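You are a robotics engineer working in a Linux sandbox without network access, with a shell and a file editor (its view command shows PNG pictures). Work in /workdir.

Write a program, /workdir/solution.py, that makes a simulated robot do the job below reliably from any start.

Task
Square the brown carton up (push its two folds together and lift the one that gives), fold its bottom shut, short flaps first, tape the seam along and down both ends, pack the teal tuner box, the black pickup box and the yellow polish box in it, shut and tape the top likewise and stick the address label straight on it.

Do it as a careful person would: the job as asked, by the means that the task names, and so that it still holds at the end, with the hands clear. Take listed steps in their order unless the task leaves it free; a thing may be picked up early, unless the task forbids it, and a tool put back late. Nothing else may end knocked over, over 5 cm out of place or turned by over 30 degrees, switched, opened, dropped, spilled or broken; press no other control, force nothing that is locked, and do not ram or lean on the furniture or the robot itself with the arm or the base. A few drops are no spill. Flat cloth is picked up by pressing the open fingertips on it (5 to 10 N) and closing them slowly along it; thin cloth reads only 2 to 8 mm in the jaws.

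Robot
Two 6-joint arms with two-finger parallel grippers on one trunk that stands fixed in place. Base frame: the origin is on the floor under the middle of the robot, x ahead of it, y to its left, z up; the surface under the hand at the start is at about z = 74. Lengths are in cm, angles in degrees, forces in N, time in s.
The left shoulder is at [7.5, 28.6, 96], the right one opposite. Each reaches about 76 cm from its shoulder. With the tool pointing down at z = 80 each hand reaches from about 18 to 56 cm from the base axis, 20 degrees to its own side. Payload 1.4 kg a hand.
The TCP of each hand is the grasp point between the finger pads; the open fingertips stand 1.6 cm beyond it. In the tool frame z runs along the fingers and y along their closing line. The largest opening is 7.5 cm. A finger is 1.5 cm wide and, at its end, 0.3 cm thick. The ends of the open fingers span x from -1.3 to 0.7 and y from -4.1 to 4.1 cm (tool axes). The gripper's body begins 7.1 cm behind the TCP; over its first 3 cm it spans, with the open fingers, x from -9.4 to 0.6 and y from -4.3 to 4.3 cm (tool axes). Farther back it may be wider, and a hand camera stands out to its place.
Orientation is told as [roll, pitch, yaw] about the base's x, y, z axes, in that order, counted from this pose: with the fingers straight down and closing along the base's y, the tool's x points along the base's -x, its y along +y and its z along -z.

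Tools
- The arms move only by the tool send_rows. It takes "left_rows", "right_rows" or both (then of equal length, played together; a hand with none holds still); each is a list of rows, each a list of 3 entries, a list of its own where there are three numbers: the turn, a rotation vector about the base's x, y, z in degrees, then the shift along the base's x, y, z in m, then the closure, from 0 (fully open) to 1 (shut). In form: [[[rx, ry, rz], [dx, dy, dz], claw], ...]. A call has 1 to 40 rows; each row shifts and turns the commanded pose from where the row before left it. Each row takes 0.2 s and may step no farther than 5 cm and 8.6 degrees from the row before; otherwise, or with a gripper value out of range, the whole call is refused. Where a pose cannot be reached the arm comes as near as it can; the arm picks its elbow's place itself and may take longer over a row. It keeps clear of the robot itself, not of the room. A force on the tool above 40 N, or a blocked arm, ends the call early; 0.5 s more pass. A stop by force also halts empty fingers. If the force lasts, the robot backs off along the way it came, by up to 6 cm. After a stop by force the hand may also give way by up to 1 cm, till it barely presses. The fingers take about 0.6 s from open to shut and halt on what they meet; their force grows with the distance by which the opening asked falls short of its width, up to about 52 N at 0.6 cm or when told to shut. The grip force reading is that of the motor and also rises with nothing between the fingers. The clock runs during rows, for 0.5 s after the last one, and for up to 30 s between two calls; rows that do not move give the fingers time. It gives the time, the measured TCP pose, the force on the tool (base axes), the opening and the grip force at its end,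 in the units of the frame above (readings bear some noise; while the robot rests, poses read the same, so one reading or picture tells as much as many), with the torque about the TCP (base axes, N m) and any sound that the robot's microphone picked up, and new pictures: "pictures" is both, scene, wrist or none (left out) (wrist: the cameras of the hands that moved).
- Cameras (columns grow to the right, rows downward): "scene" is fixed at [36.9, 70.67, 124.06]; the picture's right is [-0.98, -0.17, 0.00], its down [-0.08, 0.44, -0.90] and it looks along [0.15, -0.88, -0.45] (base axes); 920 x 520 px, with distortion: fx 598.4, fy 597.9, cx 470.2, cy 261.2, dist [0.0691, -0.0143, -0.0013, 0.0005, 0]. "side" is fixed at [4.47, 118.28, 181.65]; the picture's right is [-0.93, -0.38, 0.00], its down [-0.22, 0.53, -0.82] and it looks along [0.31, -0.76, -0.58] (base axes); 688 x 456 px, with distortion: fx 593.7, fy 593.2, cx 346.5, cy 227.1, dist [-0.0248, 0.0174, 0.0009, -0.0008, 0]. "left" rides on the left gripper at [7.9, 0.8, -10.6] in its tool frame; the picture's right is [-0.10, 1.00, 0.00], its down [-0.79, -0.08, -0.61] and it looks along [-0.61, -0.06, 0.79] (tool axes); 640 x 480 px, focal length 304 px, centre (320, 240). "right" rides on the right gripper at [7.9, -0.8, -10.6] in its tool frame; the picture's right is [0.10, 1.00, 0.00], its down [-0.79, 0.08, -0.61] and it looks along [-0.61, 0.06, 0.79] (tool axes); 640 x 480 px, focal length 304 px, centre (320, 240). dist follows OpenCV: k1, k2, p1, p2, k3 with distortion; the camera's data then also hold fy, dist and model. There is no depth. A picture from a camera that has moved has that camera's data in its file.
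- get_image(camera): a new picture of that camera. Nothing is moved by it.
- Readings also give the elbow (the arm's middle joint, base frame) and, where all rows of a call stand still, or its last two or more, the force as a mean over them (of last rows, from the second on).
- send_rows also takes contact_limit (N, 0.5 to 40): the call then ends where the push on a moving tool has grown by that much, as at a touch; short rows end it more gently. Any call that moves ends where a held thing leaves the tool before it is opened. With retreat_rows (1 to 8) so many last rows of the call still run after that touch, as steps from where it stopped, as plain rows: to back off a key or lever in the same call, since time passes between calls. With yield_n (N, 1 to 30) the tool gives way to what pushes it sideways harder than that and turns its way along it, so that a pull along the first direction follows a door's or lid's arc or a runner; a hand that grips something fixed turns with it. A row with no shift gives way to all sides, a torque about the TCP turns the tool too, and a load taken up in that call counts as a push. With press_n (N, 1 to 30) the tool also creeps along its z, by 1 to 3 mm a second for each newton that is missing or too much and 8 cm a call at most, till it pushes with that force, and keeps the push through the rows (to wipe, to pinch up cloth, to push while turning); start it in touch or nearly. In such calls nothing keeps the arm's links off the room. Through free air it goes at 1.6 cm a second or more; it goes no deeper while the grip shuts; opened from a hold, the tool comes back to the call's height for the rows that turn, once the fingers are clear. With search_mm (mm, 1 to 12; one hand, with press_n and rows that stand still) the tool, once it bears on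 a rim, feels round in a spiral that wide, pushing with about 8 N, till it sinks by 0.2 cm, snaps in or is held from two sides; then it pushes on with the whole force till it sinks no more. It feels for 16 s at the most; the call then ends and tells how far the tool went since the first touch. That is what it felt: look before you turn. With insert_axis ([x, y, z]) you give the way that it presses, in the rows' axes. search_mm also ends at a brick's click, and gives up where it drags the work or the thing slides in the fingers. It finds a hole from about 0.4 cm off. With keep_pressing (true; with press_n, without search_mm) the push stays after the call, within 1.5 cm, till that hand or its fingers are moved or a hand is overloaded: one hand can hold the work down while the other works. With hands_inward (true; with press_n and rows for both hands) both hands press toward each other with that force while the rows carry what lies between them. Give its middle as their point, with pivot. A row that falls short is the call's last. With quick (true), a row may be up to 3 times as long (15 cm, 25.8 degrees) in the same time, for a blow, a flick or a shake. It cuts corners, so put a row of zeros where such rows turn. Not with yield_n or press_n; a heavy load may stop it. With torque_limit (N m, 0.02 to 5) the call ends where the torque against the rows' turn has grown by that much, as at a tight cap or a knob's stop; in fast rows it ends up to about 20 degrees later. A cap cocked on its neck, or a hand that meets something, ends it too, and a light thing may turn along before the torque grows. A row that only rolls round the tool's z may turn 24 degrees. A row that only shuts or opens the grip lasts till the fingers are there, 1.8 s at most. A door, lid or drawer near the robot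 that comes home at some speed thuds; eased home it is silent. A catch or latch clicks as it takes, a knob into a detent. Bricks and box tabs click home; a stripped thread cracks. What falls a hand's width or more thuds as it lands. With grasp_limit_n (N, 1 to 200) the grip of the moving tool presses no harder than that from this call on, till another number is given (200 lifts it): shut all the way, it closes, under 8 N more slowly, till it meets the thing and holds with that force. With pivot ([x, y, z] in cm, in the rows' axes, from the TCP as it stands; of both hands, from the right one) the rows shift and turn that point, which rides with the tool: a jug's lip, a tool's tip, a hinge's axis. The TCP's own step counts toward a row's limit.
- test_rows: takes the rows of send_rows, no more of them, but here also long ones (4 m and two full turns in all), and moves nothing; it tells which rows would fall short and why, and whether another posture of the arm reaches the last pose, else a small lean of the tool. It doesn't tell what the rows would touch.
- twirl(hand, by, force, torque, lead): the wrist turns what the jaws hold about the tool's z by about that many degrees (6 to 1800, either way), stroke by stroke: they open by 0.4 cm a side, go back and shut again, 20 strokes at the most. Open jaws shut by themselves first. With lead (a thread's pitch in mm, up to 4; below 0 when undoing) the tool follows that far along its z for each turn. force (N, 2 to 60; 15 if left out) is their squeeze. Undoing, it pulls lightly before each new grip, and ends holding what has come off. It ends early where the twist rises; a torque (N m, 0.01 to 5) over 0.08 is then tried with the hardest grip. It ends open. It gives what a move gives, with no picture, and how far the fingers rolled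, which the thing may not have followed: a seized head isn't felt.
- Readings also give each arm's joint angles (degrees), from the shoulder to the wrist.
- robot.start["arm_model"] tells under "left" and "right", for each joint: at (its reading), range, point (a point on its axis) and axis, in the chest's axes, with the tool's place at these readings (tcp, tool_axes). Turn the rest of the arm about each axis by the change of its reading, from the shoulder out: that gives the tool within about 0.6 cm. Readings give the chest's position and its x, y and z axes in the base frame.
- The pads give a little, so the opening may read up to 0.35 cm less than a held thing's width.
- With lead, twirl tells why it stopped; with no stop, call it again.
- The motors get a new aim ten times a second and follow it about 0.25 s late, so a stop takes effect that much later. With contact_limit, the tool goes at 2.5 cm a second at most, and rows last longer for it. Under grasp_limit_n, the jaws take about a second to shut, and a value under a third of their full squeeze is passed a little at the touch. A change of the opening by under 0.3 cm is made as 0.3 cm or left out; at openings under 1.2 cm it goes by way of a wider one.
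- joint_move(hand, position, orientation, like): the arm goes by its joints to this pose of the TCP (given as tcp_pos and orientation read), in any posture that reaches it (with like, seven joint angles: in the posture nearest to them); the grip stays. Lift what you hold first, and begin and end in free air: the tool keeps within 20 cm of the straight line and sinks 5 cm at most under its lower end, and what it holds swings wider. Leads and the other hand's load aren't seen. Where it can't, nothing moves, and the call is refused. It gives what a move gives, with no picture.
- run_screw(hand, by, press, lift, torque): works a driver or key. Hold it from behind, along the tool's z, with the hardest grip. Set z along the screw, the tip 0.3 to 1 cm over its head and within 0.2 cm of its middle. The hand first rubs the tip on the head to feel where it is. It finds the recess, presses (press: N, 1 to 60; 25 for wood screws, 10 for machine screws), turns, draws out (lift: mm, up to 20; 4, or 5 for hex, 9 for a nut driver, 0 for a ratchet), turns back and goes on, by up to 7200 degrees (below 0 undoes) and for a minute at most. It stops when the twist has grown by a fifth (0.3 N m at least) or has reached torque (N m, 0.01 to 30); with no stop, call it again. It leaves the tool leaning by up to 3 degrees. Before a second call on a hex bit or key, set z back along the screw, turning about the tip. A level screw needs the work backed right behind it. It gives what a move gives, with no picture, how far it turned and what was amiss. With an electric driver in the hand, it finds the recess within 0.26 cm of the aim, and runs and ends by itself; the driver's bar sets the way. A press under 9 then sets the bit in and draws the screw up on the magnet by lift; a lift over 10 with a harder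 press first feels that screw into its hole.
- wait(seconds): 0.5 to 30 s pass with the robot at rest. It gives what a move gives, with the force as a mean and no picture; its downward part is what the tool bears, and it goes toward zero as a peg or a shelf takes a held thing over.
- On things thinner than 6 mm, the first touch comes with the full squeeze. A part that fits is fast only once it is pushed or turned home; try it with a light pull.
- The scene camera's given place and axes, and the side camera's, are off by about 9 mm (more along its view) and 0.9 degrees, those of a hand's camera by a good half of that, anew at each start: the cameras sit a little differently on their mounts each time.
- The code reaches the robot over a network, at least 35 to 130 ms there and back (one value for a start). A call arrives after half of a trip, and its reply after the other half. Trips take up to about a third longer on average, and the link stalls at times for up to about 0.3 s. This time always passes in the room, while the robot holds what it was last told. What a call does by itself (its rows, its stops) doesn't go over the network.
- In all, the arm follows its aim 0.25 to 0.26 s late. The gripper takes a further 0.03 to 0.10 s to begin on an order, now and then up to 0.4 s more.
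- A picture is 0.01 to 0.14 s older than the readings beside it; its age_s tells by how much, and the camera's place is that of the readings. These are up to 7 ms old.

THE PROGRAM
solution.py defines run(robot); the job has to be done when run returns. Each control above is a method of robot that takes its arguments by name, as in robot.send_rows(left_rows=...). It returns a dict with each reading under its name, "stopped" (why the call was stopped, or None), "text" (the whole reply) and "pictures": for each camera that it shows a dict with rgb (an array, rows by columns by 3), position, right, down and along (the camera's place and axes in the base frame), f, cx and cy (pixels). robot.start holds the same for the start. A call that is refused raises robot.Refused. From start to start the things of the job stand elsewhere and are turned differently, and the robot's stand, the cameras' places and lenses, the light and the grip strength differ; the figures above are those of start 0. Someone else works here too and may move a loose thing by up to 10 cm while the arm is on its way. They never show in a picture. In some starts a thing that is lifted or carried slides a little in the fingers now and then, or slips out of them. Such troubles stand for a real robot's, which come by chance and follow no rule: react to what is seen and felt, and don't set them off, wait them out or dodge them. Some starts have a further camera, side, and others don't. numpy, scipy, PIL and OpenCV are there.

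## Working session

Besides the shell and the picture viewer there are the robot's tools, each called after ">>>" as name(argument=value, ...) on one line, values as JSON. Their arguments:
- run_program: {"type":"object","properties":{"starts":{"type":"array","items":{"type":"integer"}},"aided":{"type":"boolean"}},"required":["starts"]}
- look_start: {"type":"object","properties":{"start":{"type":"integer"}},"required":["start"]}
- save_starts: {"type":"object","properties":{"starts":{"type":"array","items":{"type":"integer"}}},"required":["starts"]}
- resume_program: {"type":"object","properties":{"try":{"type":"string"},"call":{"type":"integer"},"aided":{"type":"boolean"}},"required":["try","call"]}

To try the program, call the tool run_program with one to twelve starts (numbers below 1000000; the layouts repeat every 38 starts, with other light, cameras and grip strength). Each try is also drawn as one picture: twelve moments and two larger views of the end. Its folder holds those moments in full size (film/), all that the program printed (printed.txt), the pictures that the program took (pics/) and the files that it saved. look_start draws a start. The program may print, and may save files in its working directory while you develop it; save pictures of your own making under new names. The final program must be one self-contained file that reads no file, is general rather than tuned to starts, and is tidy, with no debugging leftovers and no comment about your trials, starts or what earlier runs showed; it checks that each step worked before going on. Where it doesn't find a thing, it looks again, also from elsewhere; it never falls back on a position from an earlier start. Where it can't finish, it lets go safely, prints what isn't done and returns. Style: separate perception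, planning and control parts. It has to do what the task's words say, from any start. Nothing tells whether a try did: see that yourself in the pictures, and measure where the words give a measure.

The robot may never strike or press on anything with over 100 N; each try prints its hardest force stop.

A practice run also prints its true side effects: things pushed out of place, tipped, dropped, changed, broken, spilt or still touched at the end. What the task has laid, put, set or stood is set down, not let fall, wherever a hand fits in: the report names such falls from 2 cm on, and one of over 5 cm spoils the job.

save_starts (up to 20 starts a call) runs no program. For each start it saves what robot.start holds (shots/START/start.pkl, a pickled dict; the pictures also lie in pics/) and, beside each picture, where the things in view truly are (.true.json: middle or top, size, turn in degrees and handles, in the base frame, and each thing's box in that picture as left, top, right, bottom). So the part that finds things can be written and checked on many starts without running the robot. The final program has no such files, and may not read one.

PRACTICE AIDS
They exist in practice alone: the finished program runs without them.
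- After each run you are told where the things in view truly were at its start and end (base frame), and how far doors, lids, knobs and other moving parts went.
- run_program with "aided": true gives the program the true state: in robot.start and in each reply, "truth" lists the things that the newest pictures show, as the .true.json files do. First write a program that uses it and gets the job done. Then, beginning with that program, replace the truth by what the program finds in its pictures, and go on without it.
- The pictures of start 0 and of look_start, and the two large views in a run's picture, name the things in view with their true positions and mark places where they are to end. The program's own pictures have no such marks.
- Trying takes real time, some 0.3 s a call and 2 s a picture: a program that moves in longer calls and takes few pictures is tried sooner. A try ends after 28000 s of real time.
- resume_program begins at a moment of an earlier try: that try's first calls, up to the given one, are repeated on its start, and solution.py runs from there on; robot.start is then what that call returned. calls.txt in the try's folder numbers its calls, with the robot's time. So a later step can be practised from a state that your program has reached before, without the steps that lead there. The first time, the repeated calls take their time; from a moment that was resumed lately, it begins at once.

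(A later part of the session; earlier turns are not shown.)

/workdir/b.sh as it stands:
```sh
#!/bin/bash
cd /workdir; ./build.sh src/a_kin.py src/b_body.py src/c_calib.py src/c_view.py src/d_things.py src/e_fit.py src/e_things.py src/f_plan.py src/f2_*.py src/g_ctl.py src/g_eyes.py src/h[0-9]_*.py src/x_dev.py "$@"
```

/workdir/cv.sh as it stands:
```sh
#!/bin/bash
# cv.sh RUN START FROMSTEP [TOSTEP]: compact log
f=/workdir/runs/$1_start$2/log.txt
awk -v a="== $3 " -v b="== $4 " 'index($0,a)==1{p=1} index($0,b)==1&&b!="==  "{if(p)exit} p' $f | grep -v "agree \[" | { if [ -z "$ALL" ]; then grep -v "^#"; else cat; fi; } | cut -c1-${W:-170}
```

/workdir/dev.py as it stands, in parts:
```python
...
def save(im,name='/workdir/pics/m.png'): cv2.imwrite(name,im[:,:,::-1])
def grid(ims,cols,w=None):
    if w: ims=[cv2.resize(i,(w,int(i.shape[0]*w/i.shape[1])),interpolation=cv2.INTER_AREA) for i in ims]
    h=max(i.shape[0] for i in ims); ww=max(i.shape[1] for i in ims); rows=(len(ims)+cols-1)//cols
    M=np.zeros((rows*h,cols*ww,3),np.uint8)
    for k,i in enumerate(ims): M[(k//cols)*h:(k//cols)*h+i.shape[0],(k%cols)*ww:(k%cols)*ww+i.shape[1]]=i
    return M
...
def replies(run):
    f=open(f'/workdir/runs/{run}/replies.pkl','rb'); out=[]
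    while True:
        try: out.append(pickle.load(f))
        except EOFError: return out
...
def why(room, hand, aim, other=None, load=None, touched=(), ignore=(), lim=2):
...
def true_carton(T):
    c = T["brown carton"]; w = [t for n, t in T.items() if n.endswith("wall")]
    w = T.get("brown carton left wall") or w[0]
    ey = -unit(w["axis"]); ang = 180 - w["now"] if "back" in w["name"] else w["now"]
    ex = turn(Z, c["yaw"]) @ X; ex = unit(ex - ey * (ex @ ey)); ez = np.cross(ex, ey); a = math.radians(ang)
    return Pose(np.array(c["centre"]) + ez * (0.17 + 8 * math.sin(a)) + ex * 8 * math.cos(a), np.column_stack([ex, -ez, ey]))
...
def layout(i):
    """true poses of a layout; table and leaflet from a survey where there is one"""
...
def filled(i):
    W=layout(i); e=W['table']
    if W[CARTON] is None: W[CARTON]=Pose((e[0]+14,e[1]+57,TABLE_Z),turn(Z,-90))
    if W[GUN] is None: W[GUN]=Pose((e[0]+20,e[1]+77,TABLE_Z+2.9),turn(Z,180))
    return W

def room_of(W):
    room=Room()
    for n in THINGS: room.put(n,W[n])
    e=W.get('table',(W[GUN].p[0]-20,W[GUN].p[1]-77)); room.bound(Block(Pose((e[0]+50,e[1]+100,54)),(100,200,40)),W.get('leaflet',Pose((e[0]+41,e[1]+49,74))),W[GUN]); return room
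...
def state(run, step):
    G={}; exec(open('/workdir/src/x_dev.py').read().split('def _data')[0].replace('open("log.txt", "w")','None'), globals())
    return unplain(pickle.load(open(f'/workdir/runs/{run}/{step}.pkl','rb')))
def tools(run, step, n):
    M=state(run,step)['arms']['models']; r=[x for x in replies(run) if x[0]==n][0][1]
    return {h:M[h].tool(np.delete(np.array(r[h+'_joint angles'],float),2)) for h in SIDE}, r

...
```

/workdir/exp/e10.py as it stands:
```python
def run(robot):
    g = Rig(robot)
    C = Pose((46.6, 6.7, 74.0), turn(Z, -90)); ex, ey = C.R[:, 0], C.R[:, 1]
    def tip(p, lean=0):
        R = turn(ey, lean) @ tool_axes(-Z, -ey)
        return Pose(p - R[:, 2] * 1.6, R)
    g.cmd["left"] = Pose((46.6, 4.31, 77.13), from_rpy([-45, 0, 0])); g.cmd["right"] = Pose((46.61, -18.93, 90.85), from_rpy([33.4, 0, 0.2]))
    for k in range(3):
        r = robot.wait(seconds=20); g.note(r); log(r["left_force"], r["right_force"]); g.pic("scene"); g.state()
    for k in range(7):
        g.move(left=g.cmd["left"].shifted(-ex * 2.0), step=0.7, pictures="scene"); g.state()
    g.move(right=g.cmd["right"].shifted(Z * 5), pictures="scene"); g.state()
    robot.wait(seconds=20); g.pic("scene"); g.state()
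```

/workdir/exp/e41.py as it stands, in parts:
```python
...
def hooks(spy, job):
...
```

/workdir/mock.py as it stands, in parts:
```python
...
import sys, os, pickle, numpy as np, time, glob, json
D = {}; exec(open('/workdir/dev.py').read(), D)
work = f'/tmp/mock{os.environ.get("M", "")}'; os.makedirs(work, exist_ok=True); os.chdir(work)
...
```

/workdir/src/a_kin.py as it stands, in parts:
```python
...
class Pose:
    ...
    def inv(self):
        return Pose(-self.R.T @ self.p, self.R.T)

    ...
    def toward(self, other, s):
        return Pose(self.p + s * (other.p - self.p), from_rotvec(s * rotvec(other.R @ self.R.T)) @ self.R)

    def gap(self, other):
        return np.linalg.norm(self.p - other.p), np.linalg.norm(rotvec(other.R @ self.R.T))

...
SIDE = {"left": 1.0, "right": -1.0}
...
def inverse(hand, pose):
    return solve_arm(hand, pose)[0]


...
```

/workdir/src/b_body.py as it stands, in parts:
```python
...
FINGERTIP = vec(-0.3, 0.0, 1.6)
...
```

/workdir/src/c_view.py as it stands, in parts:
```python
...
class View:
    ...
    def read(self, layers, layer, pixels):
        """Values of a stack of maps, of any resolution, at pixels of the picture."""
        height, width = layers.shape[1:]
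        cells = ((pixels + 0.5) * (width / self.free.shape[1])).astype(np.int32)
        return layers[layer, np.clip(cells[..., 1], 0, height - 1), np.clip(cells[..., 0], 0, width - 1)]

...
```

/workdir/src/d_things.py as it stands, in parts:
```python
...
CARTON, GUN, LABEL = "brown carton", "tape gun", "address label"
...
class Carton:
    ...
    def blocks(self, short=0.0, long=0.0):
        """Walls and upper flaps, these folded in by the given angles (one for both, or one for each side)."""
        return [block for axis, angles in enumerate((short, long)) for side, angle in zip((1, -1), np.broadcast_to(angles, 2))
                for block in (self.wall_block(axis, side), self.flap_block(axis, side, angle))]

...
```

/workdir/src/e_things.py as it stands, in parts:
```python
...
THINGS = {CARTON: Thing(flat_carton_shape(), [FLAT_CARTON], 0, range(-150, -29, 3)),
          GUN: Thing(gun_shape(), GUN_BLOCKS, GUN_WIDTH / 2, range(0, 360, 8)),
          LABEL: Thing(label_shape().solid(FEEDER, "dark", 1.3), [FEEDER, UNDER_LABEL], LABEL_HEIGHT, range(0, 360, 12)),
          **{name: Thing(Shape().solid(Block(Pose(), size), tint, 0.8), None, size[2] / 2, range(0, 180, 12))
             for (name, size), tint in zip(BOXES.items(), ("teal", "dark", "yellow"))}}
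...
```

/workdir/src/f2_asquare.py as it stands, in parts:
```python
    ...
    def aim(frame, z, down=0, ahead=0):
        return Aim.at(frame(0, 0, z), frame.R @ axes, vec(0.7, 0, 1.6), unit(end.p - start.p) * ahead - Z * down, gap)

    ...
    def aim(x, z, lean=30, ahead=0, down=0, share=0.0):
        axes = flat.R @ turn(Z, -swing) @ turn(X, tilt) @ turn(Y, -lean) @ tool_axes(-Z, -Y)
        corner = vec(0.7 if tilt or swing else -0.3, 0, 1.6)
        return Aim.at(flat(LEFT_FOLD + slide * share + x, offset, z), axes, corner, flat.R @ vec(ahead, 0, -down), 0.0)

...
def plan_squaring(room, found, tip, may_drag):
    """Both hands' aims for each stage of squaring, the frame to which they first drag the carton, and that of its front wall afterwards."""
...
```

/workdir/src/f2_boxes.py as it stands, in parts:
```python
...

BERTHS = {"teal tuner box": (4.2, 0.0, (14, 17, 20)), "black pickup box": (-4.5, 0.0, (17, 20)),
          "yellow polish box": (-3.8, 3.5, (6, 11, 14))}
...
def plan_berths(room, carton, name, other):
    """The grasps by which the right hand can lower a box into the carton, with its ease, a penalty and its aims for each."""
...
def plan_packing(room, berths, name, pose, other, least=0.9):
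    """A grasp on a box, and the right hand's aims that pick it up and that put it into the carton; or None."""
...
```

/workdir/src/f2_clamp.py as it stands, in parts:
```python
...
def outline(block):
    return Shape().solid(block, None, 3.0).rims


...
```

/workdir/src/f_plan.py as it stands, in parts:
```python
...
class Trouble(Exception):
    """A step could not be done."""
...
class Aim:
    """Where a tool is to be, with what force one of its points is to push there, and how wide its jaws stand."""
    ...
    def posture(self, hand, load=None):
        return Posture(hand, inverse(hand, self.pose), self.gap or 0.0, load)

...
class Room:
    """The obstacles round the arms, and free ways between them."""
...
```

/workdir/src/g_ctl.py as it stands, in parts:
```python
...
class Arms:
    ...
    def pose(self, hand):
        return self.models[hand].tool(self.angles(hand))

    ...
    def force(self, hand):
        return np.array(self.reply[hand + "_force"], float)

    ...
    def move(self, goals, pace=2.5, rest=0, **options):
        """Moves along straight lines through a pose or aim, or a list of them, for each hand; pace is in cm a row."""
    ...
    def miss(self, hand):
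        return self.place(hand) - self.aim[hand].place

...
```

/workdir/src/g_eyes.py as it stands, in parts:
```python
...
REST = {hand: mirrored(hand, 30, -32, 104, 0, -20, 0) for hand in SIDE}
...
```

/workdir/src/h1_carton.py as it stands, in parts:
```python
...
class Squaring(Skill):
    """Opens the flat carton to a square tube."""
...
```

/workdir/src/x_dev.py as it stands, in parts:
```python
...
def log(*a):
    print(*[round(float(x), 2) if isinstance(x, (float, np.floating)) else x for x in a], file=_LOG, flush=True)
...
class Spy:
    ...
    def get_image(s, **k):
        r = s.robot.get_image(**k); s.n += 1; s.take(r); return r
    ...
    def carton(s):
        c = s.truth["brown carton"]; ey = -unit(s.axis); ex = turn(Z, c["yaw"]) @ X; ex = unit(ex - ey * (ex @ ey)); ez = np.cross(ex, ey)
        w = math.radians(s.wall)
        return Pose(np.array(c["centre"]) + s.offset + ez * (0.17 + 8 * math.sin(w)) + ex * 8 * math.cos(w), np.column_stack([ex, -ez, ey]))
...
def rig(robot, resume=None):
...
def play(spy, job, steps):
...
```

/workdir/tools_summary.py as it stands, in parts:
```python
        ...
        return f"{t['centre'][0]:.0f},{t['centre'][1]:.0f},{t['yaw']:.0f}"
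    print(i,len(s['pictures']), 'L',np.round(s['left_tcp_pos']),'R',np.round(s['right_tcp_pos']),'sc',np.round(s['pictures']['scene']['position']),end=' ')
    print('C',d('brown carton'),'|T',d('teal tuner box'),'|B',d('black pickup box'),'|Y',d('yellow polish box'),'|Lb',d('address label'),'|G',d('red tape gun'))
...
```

```bash
cd /workdir; cat > /tmp/a.py <<'E'
exec(open('/workdir/dev.py').read())
S=state('091_start39','pack')
room=Room(); room.blocks=S['room']['blocks']; carton=S['eyes']['carton']; name='teal tuner box'
left=REST['left'].posture('left')
B=plan_berths(room,carton,name,left)
print([(round(b[0],2),round(b[1],2)) for b in B])
grasp,pick,berth=plan_packing(room,B,name,S['eyes']['places'][name],left)
print(grasp.p, grasp.R[:,2], carton.pose.p, carton.pose.yaw, S['eyes']['flaps'])
for a,b in zip(berth[:4],berth[1:5]):
    for s in (0,.25,.5,.75):
        m=a.toward(b,s); print(s, m.place, carton.pose.inv()(m.pose@grasp.inv()).p if 0 else (carton.pose.inv()@m.pose@grasp.inv()).p, why(room,'right',m,touched=carton.blocks(),ignore=[CARTON]))
T=[x for x in replies('091_start39') if x[0]==214][0][2]
K=true_carton(T); print('true',K.p+S['offset'],K.yaw, T[name]['centre'],T[name]['yaw'])
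for n in (213,214,215):
    P,r=tools('091_start39','pack',n); print(n,P['right'](FINGERTIP), why(room,'right',Aim(P['right'],gap=5.5),touched=carton.blocks(),ignore=[CARTON]))
p=berth[2].posture('right'); print(len(p.outline), [ (k,(berth[2].pose.inv()(p.outline[k,:3])).round(1)) for k in range(0,len(p.outline),25)])
E
python3 /tmp/a.py; sed -n 1,60p src/b_body.py
```

```text
[(1.36, 0.06), (1.4, 0.1), (1.36, 0.24), (1.4, 0.29), (1.26, 0.32), (1.36, 0.41), (1.21, 0.41), (0.93, 0.51), (1.06, 0.55), (0.93, 0.7), (0.94, 0.75), (0.6, 0.9), (0.6, 1.09), (0.6, 1.09), (0.62, 1.15)]
[0.  0.  0.9] [ 0.6  0.  -0.8] [43.7 -1.1 79.3] 37.134756348063036 [[3. 0.]
 [0. 3.]]
0 [45.5  2.  96.3] [ 2.1  1.4 17.2] {}
0.25 [45.9  2.4 94.3] [ 2.6  1.4 15.2] {}
0.5 [46.4  2.7 92.3] [ 3.1  1.4 13.2] {}
0.75 [46.8  3.  90.3] [ 3.7  1.4 11.2] {}
0 [47.2  3.3 88.3] [4.2 1.4 9.2] {'t3': (0.9, 285), 't5': (1.7, 127)}
0.25 [47.   3.6 86.9] [4.2 1.8 7.8] {'t3': (0.9, 282), 't5': (1.6, 143)}
0.5 [46.7  4.  85.4] [4.2 2.2 6.3] {'t3': (0.9, 282), 't5': (1.7, 127)}
0.75 [46.5  4.3 84. ] [4.2 2.6 4.9] {'t3': (0.9, 283), 't5': (1.8, 127)}
0 [46.2  4.6 82.5] [4.2 3.  3.4] {'t2': (1.8, 282), 't3': (0.9, 285), 't4': (2.0, 7), 't5': (1.9, 127)}
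0.25 [46.2  4.7 81.6] [4.2 3.  2.5] {'t2': (1.1, 282), 't3': (0.9, 282), 't4': (1.9, 7), 't5': (1.9, 127)}
0.5 [46.1  4.7 80.7] [4.2 3.1 1.6] {'t2': (0.9, 282), 't3': (0.9, 283), 't4': (1.8, 7), 't5': (1.8, 127)}
0.75 [46.1  4.8 79.8] [4.2 3.2 0.7] {'t2': (0.9, 282), 't3': (0.9, 285), 't4': (1.8, 7), 't5': (1.7, 127)}
0 [46.1  4.8 78.9] [ 4.2  3.2 -0.2] {'t2': (0.9, 282), 't3': (0.9, 291), 't4': (1.7, 7), 't5': (1.6, 127)}
0.25 [46.   4.8 78.5] [ 4.2  3.3 -0.6] {'t2': (0.9, 283), 't3': (0.9, 293), 't4': (1.6, 127), 't5': (1.6, 127)}
0.5 [46.   4.9 78.1] [ 4.2  3.3 -1. ] {'t2': (0.9, 282), 't3': (0.9, 293), 't4': (1.6, 127), 't5': (1.6, 127)}
0.75 [46.   4.9 77.7] [ 4.2  3.3 -1.4] {'t2': (0.9, 282), 't3': (0.9, 293), 't4': (1.6, 127), 't5': (1.7, 127)}
true [43.9 -0.9 79.2] -143.0 [46.2, 2.4, 88.5] 37.0
213 [45.4  2.  96.2] {}
214 [47.1  3.2 88.3] {'t3': (0.8, 285), 't5': (1.8, 127)}
215 [44.4  2.  85.5] {'t3': (0.2, 286)}
318 [(0, array([-1.3, -2.8,  1.6])), (25, array([-0.8,  2.8,  0.1])), (50, array([-1.4, -3.6, -1.4])), (75, array([-2.2,  4.1, -2.9])), (100, array([-4.3, -2.7, -4.4])), (125, array([ 0.7,  2.8, -5.1])), (150, array([-6.1, -5.2, -6.6])), (175, array([-9.4,  1.8, -7.1])), (200, array([-5.6,  4.3, -8.6])), (225, array([ -0.6,   4.3, -10.1])), (250, array([ -1.4,   0. , -12.5])), (275, array([ -4.4,  -3. , -15. ])), (300, array([  4.2,   0. , -11. ]))]


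# ---------------------------------------------------------------- the robot's shape

FINGER_PROFILE = vec((-6.6, -5.0, -3.5, -2.1, -0.8, 0.4, 1.6), (-9.5, -7.6, -5.6, -4.3, -3.0, -2.1, -1.3),
                     (2.4, 2.2, 1.6, 1.1, 0.63, 0.45, 0.25))
FINGER_SECTIONS = [(z, *(np.interp(z, FINGER_PROFILE[0], row) for row in FINGER_PROFILE[1:])) for z in np.linspace(1.6, -6.6, 12)]
FINGER_OUTLINE = np.array([(x, side * depth, z, side / 2) for z, low, thick in FINGER_SECTIONS
                           for x in np.linspace(low, 0.7, int(2.6 - low / 4)) for depth in (0.0, thick) for side in (-1, 1)])
HOUSING = np.array(
    [(x, y, z) for x in np.linspace(-9.4, 0.6, 9) for y in np.linspace(-4.3, 4.3, 8) for z in (-7.1, -8.6, -10.1)
     if abs(y) > 4 or abs(x + 4.4) > 4]
    + [(-4.4 + 3 * math.cos(a), 3 * math.sin(a), z) for a in np.arange(8) * math.pi / 4 for z in (-12.5, -15, -17.5, -20)]
    + [(x, y, z) for x, z in ((9.6, -11.0), (8.3, -9.5), (8.3, -12.6), (6.8, -11.0)) for y in (-1.8, -0.6, 0.6, 1.8)]
    + [(x, 0.0, -11.0) for x in (1.8, 3.0, 4.2, 5.4)])
HAND_BULK = np.array([(-6.5, 0, -8.6, 4.6), (-2.0, 0, -8.6, 4.6), (-4.4, 0, -14, 3.5), (8.3, 0, -11, 2.3), (4, 0, -11, 2)])
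FOREARM_BULK = np.array([(0, y, 0, 5.0) for y in (-3.8, 0, 3.8)] + [(-6, y, 2.5, 3.4) for y in (-1.5, 1.5)]
                        + [(-6, 0, z, 3.5) for z in (6, 9, 12, 15, 18, 21)])
WRIST_BULK = np.array([(0, 0, 0, 4.2), (-3, 0, 4, 3.6), (0, 0, WRIST_LINK, 3.3), (-4, 0, WRIST_LINK, 3.5), (-7, 0, WRIST_LINK, 3.6)])
FULL_GAP = 7.5
FINGERTIP = vec(-0.3, 0.0, 1.6)
FINGER_TAPER = np.maximum(1.0, 6.0 / (1.601 - FINGER_OUTLINE[:, 2]))


class Block:
    """An oriented box: the pose of its middle and its size."""

    def __init__(self, pose, size):
        self.pose = pose
        self.size = np.array(size, float)

    def on(self, pose):
        return type(self)(pose @ self.pose, self.size)

    def corners(self):
        return self.pose(np.array(list(itertools.product((-0.5, 0.5), repeat=3))) * self.size)

    def distances(self, points):
        """Signed distances of points."""
        d = np.abs((points - self.pose.p) @ self.pose.R) - self.size / 2
        return np.sqrt((np.maximum(d, 0) ** 2).sum(axis=-1)) + np.minimum(d.max(axis=-1), 0)

    def crossed(self, points, eye):
        """Whether the block lies between points and an eye."""
        start, half = (points - self.pose.p) @ self.pose.R, np.maximum(self.size / 2 - 0.03, 0.005)
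        way = (eye - self.pose.p) @ self.pose.R - start + 1e-9
        near, far = (-np.sign(way) * half - start) / way, (np.sign(way) * half - start) / way
        return np.maximum(near.max(axis=1), 0) < np.minimum(far.min(axis=1), 1)


class Drum(Block):
    """The cylinder that stands in a block."""

    def distances(self, points):
        local = (points - self.pose.p) @ self.pose.R
        out, up = np.hypot(local[..., 0], local[..., 1]) - self.size[0] / 2, np.abs(local[..., 2]) - self.size[2] / 2
        return np.hypot(np.maximum(out, 0), np.maximum(up, 0)) + np.minimum(np.maximum(out, up), 0)


CARRIAGE = Block(Pose((-4.3, 0, -8.15)), (10.2, 10.6, 3.7))
```

```bash
cd /workdir; cat > exp/e46.py <<'E'
TRIES = 1
def run(robot):
    spy, job = rig(robot, "091_start40/square_up"); hooks(spy, job)
    plain_go = Squaring.go
    def go(self, stages, stage, pace, hands=tuple(SIDE)):
        if stage != "raise": return plain_go(self, stages, stage, pace, hands)
        last = {h: self.arms.aim[h] for h in SIDE}
        for k in range(7):
            for s in (0.5, 1):
                self.arms.move({h: last[h].toward(stages[h][stage][k], s) for h in SIDE}, pace)
                log("   raise", k, s, "miss", self.arms.miss("left"), self.arms.miss("right"), "F", self.arms.force("left"), self.arms.force("right"))
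                spy.state(); spy.get_image(camera="left")
            last = {h: self.arms.aim[h] for h in SIDE}
        raise Trouble("end")
    Squaring.go = go
    play(spy, job, "square_up")
E
./b.sh exp/e41.py exp/e46.py
```

```text
(no output)
```

>>> resume_program(try="091_start40", call=52, aided=true)

```text
start 40: the program ran to its end; ended at 111 s after 61 calls; force stops 0; side effects: none; picture: runs/092_start40/film.png
truly, at the start (base frame, cm): brown carton middle [44.7, 11.1, 74.2], turned -72.0 degrees; teal tuner box middle [53.8, -23.6, 76.0], turned 1.0 degrees; brown carton inside top [40.4, 9.7, 82.3], turned -72.0 degrees; black pickup box middle [32.4, -31.9, 75.7], turned 95.0 degrees; yellow polish box middle [50.9, -33.5, 75.7], turned 101.0 degrees; address label middle [69.5, -28.2, 81.5], turned -77.0 degrees; brown carton left bottom flap middle [35.4, 11.3, 74.8], turned to 0.0 degrees (shut 90.0, open 0.0); brown carton front bottom flap middle [36.0, 8.3, 74.2], turned to 0.0 degrees (shut 90.0, open 0.0); brown carton back bottom flap middle [40.8, -6.9, 75.1], turned to 0.0 degrees (shut 90.0, open 0.0); grey bar magnet middle [37.5, 48.5, 74.4], turned -90.0 degrees; brown carton left wall middle [43.8, 14.0, 74.8], turned to 2.0 degrees (shut 90.0, open 0.0); grey bar magnet middle [42.5, 48.5, 74.4], turned -90.0 degrees; brown carton back wall middle [49.5, -4.2, 75.1], turned to 178.0 degrees (shut 90.0, open 0.0); brown carton left top flap middle [52.1, 16.6, 74.8], turned to 0.0 degrees (shut 90.0, open 0.0); wound coil middle [49.0, 48.0, 74.7], turned -90.0 degrees; red tape gun middle [52.5, 33.5, 76.9], turned 5.0 degrees
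truly, at the end (base frame, cm): brown carton middle [45.1, 2.4, 74.2], turned -80.0 degrees; teal tuner box middle [53.8, -23.6, 76.0], turned 1.0 degrees; brown carton inside top [40.7, 1.6, 82.3], turned -80.0 degrees; black pickup box middle [32.4, -31.9, 75.7], turned 95.0 degrees; yellow polish box middle [50.9, -33.5, 75.7], turned 101.0 degrees; address label middle [69.5, -28.2, 81.5], turned -77.0 degrees; brown carton left bottom flap middle [34.6, 11.5, 82.4], turned to -0.0 degrees (shut 90.0, open 0.0); brown carton left wall middle [43.2, 13.0, 82.4], turned to 86.7 degrees (shut 90.0, open 0.0); brown carton right bottom flap middle [38.4, -10.6, 82.3], turned to -0.0 degrees (shut 90.0, open 0.0); grey bar magnet middle [37.5, 48.5, 74.4], turned -90.0 degrees; brown carton back bottom flap middle [36.2, -0.1, 90.5], turned to 0.0 degrees (shut 90.0, open 0.0); brown carton left top flap middle [51.8, 14.4, 82.4], turned to 0.9 degrees (shut 90.0, open 0.0); brown carton right wall middle [47.0, -9.1, 82.3], turned to 86.7 degrees (shut 90.0, open 0.0); grey bar magnet middle [42.5, 48.5, 74.4], turned -90.0 degrees; brown carton back wall middle [45.2, 1.5, 90.5], turned to 93.3 degrees (shut 90.0, open 0.0); red tape gun middle [52.5, 33.5, 76.9], turned 5.0 degrees
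truly, parts that move: brown carton left bottom flap turns from 90 (shut) to 0 (open) degrees: 0 at the start, 0 to 0 on the way, -0 at the end; brown carton front bottom flap turns from 90 (shut) to 0 (open) degrees: 0 at the start, 0 to 2.5 on the way, 1 at the end; brown carton back bottom flap turns from 90 (shut) to 0 (open) degrees: 0 at the start, 0 to 0 on the way, 0 at the end; brown carton left wall turns from 90 (shut) to 0 (open) degrees: 2 at the start, 2 to 135 on the way, 86.7 at the end; brown carton back wall turns from 90 (shut) to 0 (open) degrees: 178 at the start, 45 to 178 on the way, 93.3 at the end; brown carton left top flap turns from 90 (shut) to 0 (open) degrees: 0 at the start, 0 to 4.2 on the way, 0.9 at the end; brown carton back top flap turns from 90 (shut) to 0 (open) degrees: 0 at the start, -1.1 to 0 on the way, -1 at the end; brown carton front top flap turns from 90 (shut) to 0 (open) degrees: 0 at the start, 0 to 0.5 on the way, 0.4 at the end
trouble in square_up end
```

```bash
cd /workdir; ALL=1 W=190 ./cv.sh 092 40 square_up | grep -v "^   note" | sed -n 5,60p
```

```text
#58 t74 r [ 52.9 -11.2  76.3] F5 g7.49 w 2.0 
#59 t74 r [ 52.6 -11.3  76.1] F4 g7.49 w 2.0 
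#60 t75 r [ 52.9 -11.2  76.3] F6 g7.49 w 2.0 
#61 t78 l [42.2 22.5 74.3] F15 g0.0 r [ 52.4 -10.2  76.4] F7 g7.49 w 2.0 
#62 t84 l [42.3 23.1 74.3] F23 g0.0 r [51.3 -7.1 84.6] F10 g7.49 w 32.0 
   spread 36.4
   TRUE [46.6  5.8 78.6] 106.8 up 90 wall 32.0 B [0, 0, 0, 0] T [0, 0, 0, 0]
#64 t85 l [42.3 23.1 74.3] F25 g0.0 r [51.  -6.1 86.1] F11 g7.49 w 39.1 
   raise 0 0.5 miss [0.1 0.7 0.2] [-0.3  0.8  0.4] F [-5.3 10.8 21.7] [-4.6 -9.5  2.7]
   TRUE [46.5  6.2 79.4] 106.8 up 90 wall 39.1 B [0, 0, 0, 0] T [0, 0, 0, 0]
#67 t86 l [42.3 23.1 74.3] F25 g0.0 r [50.7 -5.3 87.3] F8 g7.49 w 44.8 
   raise 0 1 miss [0.1 0.7 0.2] [-0.3  0.4  0.1] F [-6.1 10.4 22.1] [ 6.1 -3.2  3.4]
   TRUE [46.2  6.7 80. ] 106.8 up 90 wall 44.8 B [0, 0, 0, 0] T [0, 0, 0, 0]
#70 t88 l [42.3 23.1 74.4] F9 g0.0 r [50.1 -4.1 88. ] F6 g7.49 w 51.4 
   raise 1 0.5 miss [ 0.1  0.7 -0.1] [-0.5  0.  -0.2] F [-3.9  5.   6.7] [ 6.  -1.7  1.6]
   TRUE [46.   7.3 80.6] 106.8 up 90 wall 51.5 B [0, 0, 0, 0] T [0, 0, 0, 0]
#73 t89 l [42.1 22.5 74.8] F4 g0.0 r [49.3 -3.1 89. ] F4 g7.49 w 59.5 
   raise 1 1 miss [-0.2  0.1 -0.1] [-0.6 -0.5 -0.1] F [-3.6  1.3 -1.8] [ 3.9 -1.3 -0.3]
   TRUE [45.7  7.6 81.6] 107.5 up 89 wall 59.6 B [0, 0, 0, 0] T [0, 0, 0, 0]
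#76 t90 l [42.1 22.4 75.2] F4 g0.0 r [50.9 -3.  90.5] F16 g7.49 w 57.0 
   raise 2 0.5 miss [-0.2  0.1 -0.1] [ 1.1 -0.3  1.4] F [ 1.3  3.8 -1.7] [ -2.4 -11.3  11.3]
   TRUE [45.5  7.2 81.3] 106.3 up 90 wall 56.4 B [0, 0, 0, 0] T [0, 0, 0, 0]
#79 t91 l [42.1 22.4 75.5] F8 g0.0 r [51.5 -3.3 90.7] F19 g7.49 w 54.0 
   raise 2 1 miss [-0.3  0.  -0.1] [ 1.9 -0.6  1.6] F [-0.1  8.  -2.7] [  6.5 -11.3  14.2]
   TRUE [45.6  7.  81.3] 106.3 up 90 wall 54.0 B [0, 0, 0, 0] T [0, 0, 0, 0]
#82 t92 l [42.5 21.4 75.3] F8 g0.0 r [49.9 -2.8 90.3] F10 g7.49 w 64.4 
   raise 3 0.5 miss [-0.3  0.4 -0.3] [-0.1 -0.1  0.2] F [-3.4  7.6  0.4] [-0.9 -8.   5.5]
   TRUE [45.5  7.3 82. ] 105.7 up 90 wall 65.4 B [0, 0, 0, 0] T [0, 0, 0, 0]
#85 t93 l [43.1 19.4 75.7] F8 g0.0 r [49.9 -1.6 91.4] F10 g7.49 w 79.6 
   raise 3 1 miss [-0.2 -0.2  0.1] [0.  1.5 0.7] F [-5.   6.1  0.5] [ 5.6 -2.2  8.4]
   TRUE [45.6  7.1 82.8] 105.7 up 90 wall 79.6 B [0, 0, 0, 0] T [0, 0, 0, 0]
#88 t94 l [43.5 17.6 75.8] F9 g0.0 r [49.6 -0.4 91.9] F10 g7.49 w 91.5 
   raise 4 0.5 miss [-0.2 -0.6  0.3] [0.  2.3 0.8] F [-6.2  5.8  1.7] [ 5.2 -0.5  9. ]
   TRUE [45.6  6.9 83.2] 106.3 up 90 wall 91.6 B [0, 0, 0, 0] T [0, 0, 0, 0]
#91 t95 l [44.2 15.8 76.3] F2 g0.0 r [48.9  0.4 91.9] F4 g7.49 w 103.6 
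   raise 4 1 miss [ 0.2 -1.1  0.8] [-0.6  2.6  0.4] F [-0.8  1.9  1. ] [ 2.3 -0.1  3.2]
   TRUE [45.8  6.6 83.2] 105.7 up 90 wall 103.7 B [0, 0, 0, 0] T [0, 0, 0, 0]
#94 t96 l [44.5 14.7 76.3] F4 g0.0 r [48.5  1.1 91.4] F2 g7.49 w 111.0 
   raise 5 0.5 miss [ 0.1 -1.2  1. ] [-0.9  2.5  0. ] F [-3.1  1.8  1.3] [-0.7 -1.3  1.1]
   TRUE [45.8  6.4 82.9] 105.7 up 90 wall 111.0 B [0, 0, 0, 0] T [0, 0, 0, 0]
#97 t97 l [45.  13.6 76.2] F3 g0.0 r [48.3  1.5 90.8] F7 g7.49 w 116.1 
   raise 5 1 miss [ 0.3 -1.2  1. ] [-0.9  2.  -0.2] F [-0.1  2.8  0.9] [-4.3 -6.1  0.2]
   TRUE [45.7  6.  82.6] 103.3 up 89 wall 116.2 B [0, 0, 0, 0] T [1, 0, 0, 0]
#100 t99 l [45.  13.6 76.2] F3 g0.0 r [48.   2.  90.1] F7 g7.49 w 118.8 
   raise 6 0.5 miss [ 0.3 -1.2  1.1] [-1.2  2.2 -0.6] F [-1.1  3.2  0.6] [-4.1 -5.2  2.9]
   TRUE [45.6  6.1 82.5] 102.8 up 90 wall 118.9 B [0, 0, 1, 0] T [4, 0, 0, 0]
#103 t100 l [44.8 13.6 76. ] F3 g0.0 r [47.1  2.9 89.1] F7 g7.49 w 130.8 
   raise 6 1 miss [ 0.1 -1.1  1.1] [-2.3  2.8 -1.5] F [ 1.2  2.2 -0.7] [-3.8 -5.2  1.1]
   TRUE [45.2  5.9 81.9] 100.4 up 87 wall 130.8 B [0, 0, 2, 0] T [4, 0, 0, -1]
!  MISHAP end ['square_up:2820', 'square:2252', 'go:3045']
   TRUE [45.2  5.9 81.9] 100.4 up 87 wall 130.8 B [0, 0, 2, 0] T [4, 0, 0, -1]
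#107 t101 l [44.7 13.9 75.7] F8 g0.0 w 131.2 
#108 t103 l [42.6 17.  82.3] F9 g0.0 w 135.0 
#109 t104 r [47.2  2.9 90.1] F14 g7.46 w 135.0 
#110 t106 r [44.6  2.2 96.6] F2 g7.49 w 86.9 
#111 t109 r [ 31.1 -32.  102.9] F4 g7.49 w 86.7 
```

```bash
cd /workdir; ls runs/092_start40/pics | head -50 | tr '\n' ' '; cat > /tmp/a.py <<'E'
exec(open('/workdir/dev.py').read())
fs=sorted(glob.glob('/workdir/runs/092_start40/pics/*scene.png'))
print(len(fs))
ims=[cv2.imread(f)[:,:,::-1][0:400,300:700] for f in fs[4:10]]
save(grid(ims,3))
for n,r,T in replies('092_start40'):
    if 70<=n<=88: print(n, r['right_joint angles'], r['right_force'], r['right_wrist_torque'], r['right_tcp_pos'], r['right_orientation'])
E
python3 /tmp/a.py
```

```text
066_left.json 066_left.png 067_right.json 067_right.png 077_scene.json 077_scene.png 079_scene.json 079_scene.png 080_left.json 080_left.png 082_scene.json 082_scene.png 083_left.json 083_left.png 085_scene.json 085_scene.png 086_left.json 086_left.png 088_scene.json 088_scene.png 089_left.json 089_left.png 091_scene.json 091_scene.png 092_left.json 092_left.png 094_scene.json 094_scene.png 095_left.json 095_left.png 097_scene.json 097_scene.png 098_left.json 098_left.png 100_scene.json 100_scene.png 101_left.json 101_left.png 103_scene.json 103_scene.png 104_left.json 104_left.png 106_scene.json 106_scene.png 107_left.json 107_left.png 109_scene.json 109_scene.png 110_left.json 110_left.png 17
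70 [23.1, 65.9, 0.0, 24.5, 80.6, 71.9, 5.1] [6.0, -1.7, 1.6] [-0.15, -0.05, 0.03] [49.75, -5.31, 89.14] [18.8, -7.5, 18.2]
73 [24.8, 67.7, 0.0, 18.2, 84.9, 73.4, 6.5] [3.9, -1.3, -0.3] [-0.1, -0.01, 0.04] [49.01, -4.3, 90.12] [17.5, -7.3, 18.5]
76 [24.8, 60.3, 0.0, 29.6, 75.2, 75.2, 6.7] [-2.4, -11.3, 11.3] [-0.53, -0.19, -0.03] [50.48, -4.2, 91.49] [16.5, -13.1, 18.1]
79 [24.9, 55.1, 0.0, 39.3, 67.7, 77.1, 6.4] [6.5, -11.3, 14.2] [-0.71, -0.07, 0.02] [51.04, -4.49, 91.47] [14.8, -16.3, 18.4]
82 [25.5, 51.9, 0.0, 46.1, 65.3, 75.7, 7.3] [-0.9, -8.0, 5.5] [-0.49, -0.13, -0.01] [49.46, -4.1, 91.21] [16.3, -14.8, 18.2]
85 [26.1, 49.0, 0.0, 50.0, 60.9, 74.0, 8.2] [5.6, -2.2, 8.4] [-0.36, -0.2, -0.04] [49.48, -2.92, 92.14] [18.7, -17.7, 17.8]
88 [27.5, 46.9, 0.0, 53.2, 57.4, 74.6, 9.5] [5.2, -0.5, 9.0] [-0.36, -0.17, -0.01] [49.21, -1.77, 92.56] [18.9, -19.8, 17.8]
```

View /workdir/pics/m.png

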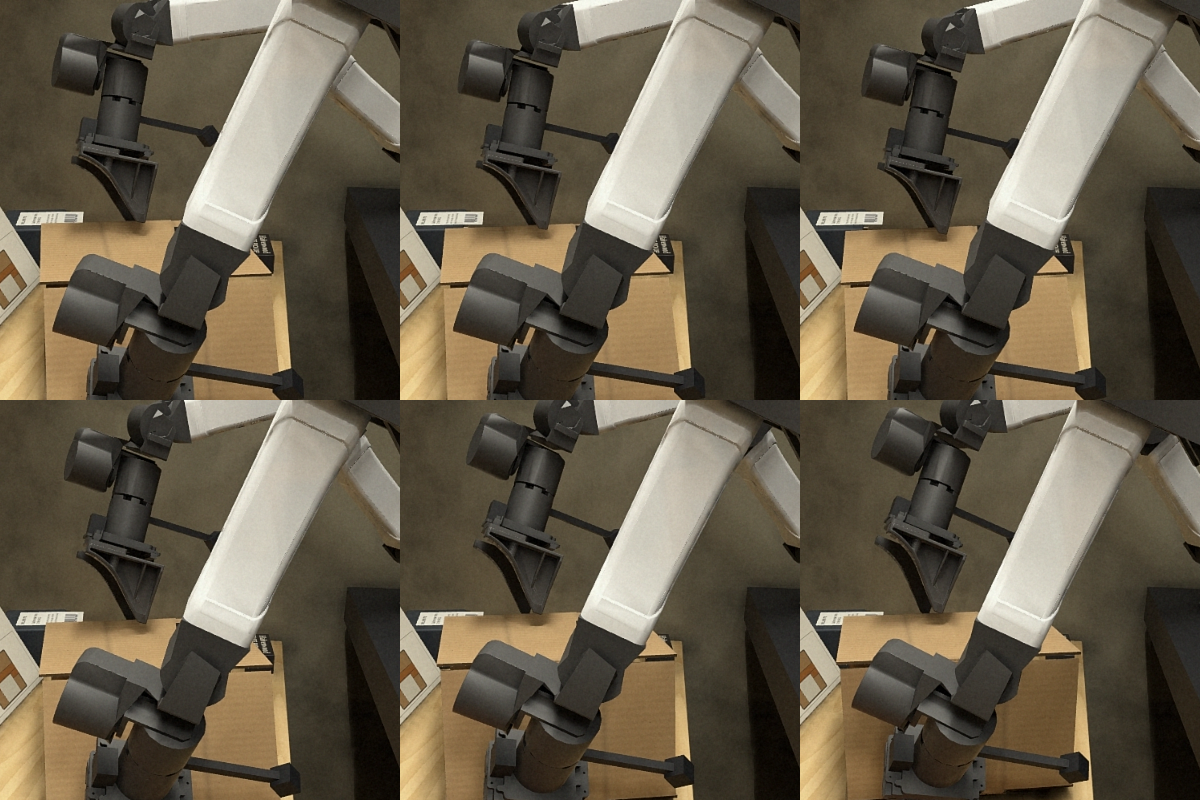

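```bash
cd /workdir; grep -n "def joint_margin" -A8 src/a_kin.py; cat m.sh; cat > /tmp/a.py <<'E'
exec(open('/workdir/dev.py').read())
for i in range(38):
    W=filled(i) if all(layout(i)[n] is not None for n in THINGS if n not in (CARTON,GUN)) else None
    if W is None: continue
    room=room_of(W)
    try: st,flat,after=plan_squaring(room,W[CARTON],0.9,True)
    except Trouble as e: print(i,e); continue
    print(i, W[CARTON].p[:2].round(), round(W[CARTON].yaw), 'drag',round(flat.gap(W[CARTON])[0],1), {h:round(min(inverse(h,a.pose)[2] for k,s in st[h].items() if k in('squeeze','pop','raise','bend') for a in s)) for h in SIDE})
E
python3 /tmp/a.py
```

```text
156:def joint_margin(hand, pose):
157-    """Degrees by which a pose stays inside the joint ranges (5 for each cm of reach left); negative beyond them."""
158-    q, reach = solve_arm(hand, pose)
159-    return float(min((q - JOINT_LOW).min(), (JOINT_HIGH - q).min(), 5 * reach))
#!/bin/bash
# mock on two cores: m.sh [layouts...]
cd /workdir; export OMP_NUM_THREADS=1
if [ $# = 0 ]; then A=h0; B=h1; else A=""; B=""; k=0; for i in "$@"; do if [ $((k%2)) = 0 ]; then A="$A $i"; else B="$B $i"; fi; k=$((k+1)); done; fi
M=a python3 mock.py $A > /tmp/a.txt 2>&1 &
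if [ -n "$B" ]; then M=b python3 mock.py $B > /tmp/b.txt 2>&1; else : > /tmp/b.txt; fi; wait
cat /tmp/a.txt /tmp/b.txt | grep -v "^trouble in\|^all done" | sed 's/all done//; s/trouble in \([a-z_0-9]*\) .*/\1/' | tr -d '"' | sed -z 's/\n    robot time/ t/g' | cut -c1-260
0 [43.  9.] -83 drag 0.0 {'left': 116, 'right': 46}
1 [40. -2.] -67 drag 2.6 {'left': 132, 'right': 61}
2 [45. 11.] -72 drag 0.0 {'left': 122, 'right': 34}
3 [54.  9.] -106 drag 0.0 {'left': 70, 'right': 32}
4 [52.  2.] -107 drag 0.0 {'left': 71, 'right': 52}
5 [40.  6.] -96 drag 0.0 {'left': 81, 'right': 48}
6 [46. 10.] -83 drag 0.0 {'left': 108, 'right': 49}
7 [46.  0.] -90 drag 0.0 {'left': 102, 'right': 58}
8 [50. -4.] -108 drag 0.0 {'left': 83, 'right': 45}
9 [40. -1.] -98 drag 0.0 {'left': 104, 'right': 80}
10 [48. 10.] -100 drag 0.0 {'left': 71, 'right': 34}
11 [39.  8.] -68 drag 3.0 {'left': 136, 'right': 51}
12 [45. -0.] -87 drag 0.0 {'left': 103, 'right': 67}
13 [49. 13.] -100 drag 0.0 {'left': 74, 'right': 39}
14 [48. 11.] -115 drag 3.8 {'left': 84, 'right': 49}
15 [46. 10.] -90 drag 0.0 {'left': 102, 'right': 42}
16 [46.  4.] -88 drag 0.0 {'left': 112, 'right': 47}
17 [45.  9.] -93 drag 0.0 {'left': 88, 'right': 45}
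18 [44.  9.] -72 drag 0.0 {'left': 135, 'right': 49}
19 [51. 11.] -106 drag 0.0 {'left': 68, 'right': 37}
20 [46. 11.] -95 drag 0.0 {'left': 74, 'right': 37}
21 [28.  3.] -83 drag 8.1 {'left': 144, 'right': 88}
22 [46. 10.] -90 drag 0.0 {'left': 88, 'right': 42}
23 [49. 13.] -108 drag 0.0 {'left': 85, 'right': 37}
24 [42. 11.] -88 drag 0.0 {'left': 87, 'right': 59}
25 [42. 10.] -90 drag 0.0 {'left': 105, 'right': 38}
26 [49.  8.] -89 drag 0.0 {'left': 89, 'right': 43}
27 [46. 12.] -91 drag 0.0 {'left': 81, 'right': 45}
28 [38.  4.] -93 drag 0.0 {'left': 140, 'right': 77}
29 [46.  4.] -54 drag 0.0 {'left': 136, 'right': 59}
30 [42.  7.] -70 drag 0.0 {'left': 135, 'right': 60}
31 [48.  6.] -74 drag 0.0 {'left': 112, 'right': 46}
32 [52.  9.] -107 drag 0.0 {'left': 71, 'right': 42}
33 [37. 15.] -91 drag 0.0 {'left': 127, 'right': 49}
34 [27.  8.] -87 drag 10.2 {'left': 128, 'right': 70}
35 [46.  6.] -90 drag 0.0 {'left': 103, 'right': 43}
36 [39. 14.] -90 drag 4.8 {'left': 121, 'right': 66}
37 [54. 10.] -106 drag 0.0 {'left': 62, 'right': 36}
```

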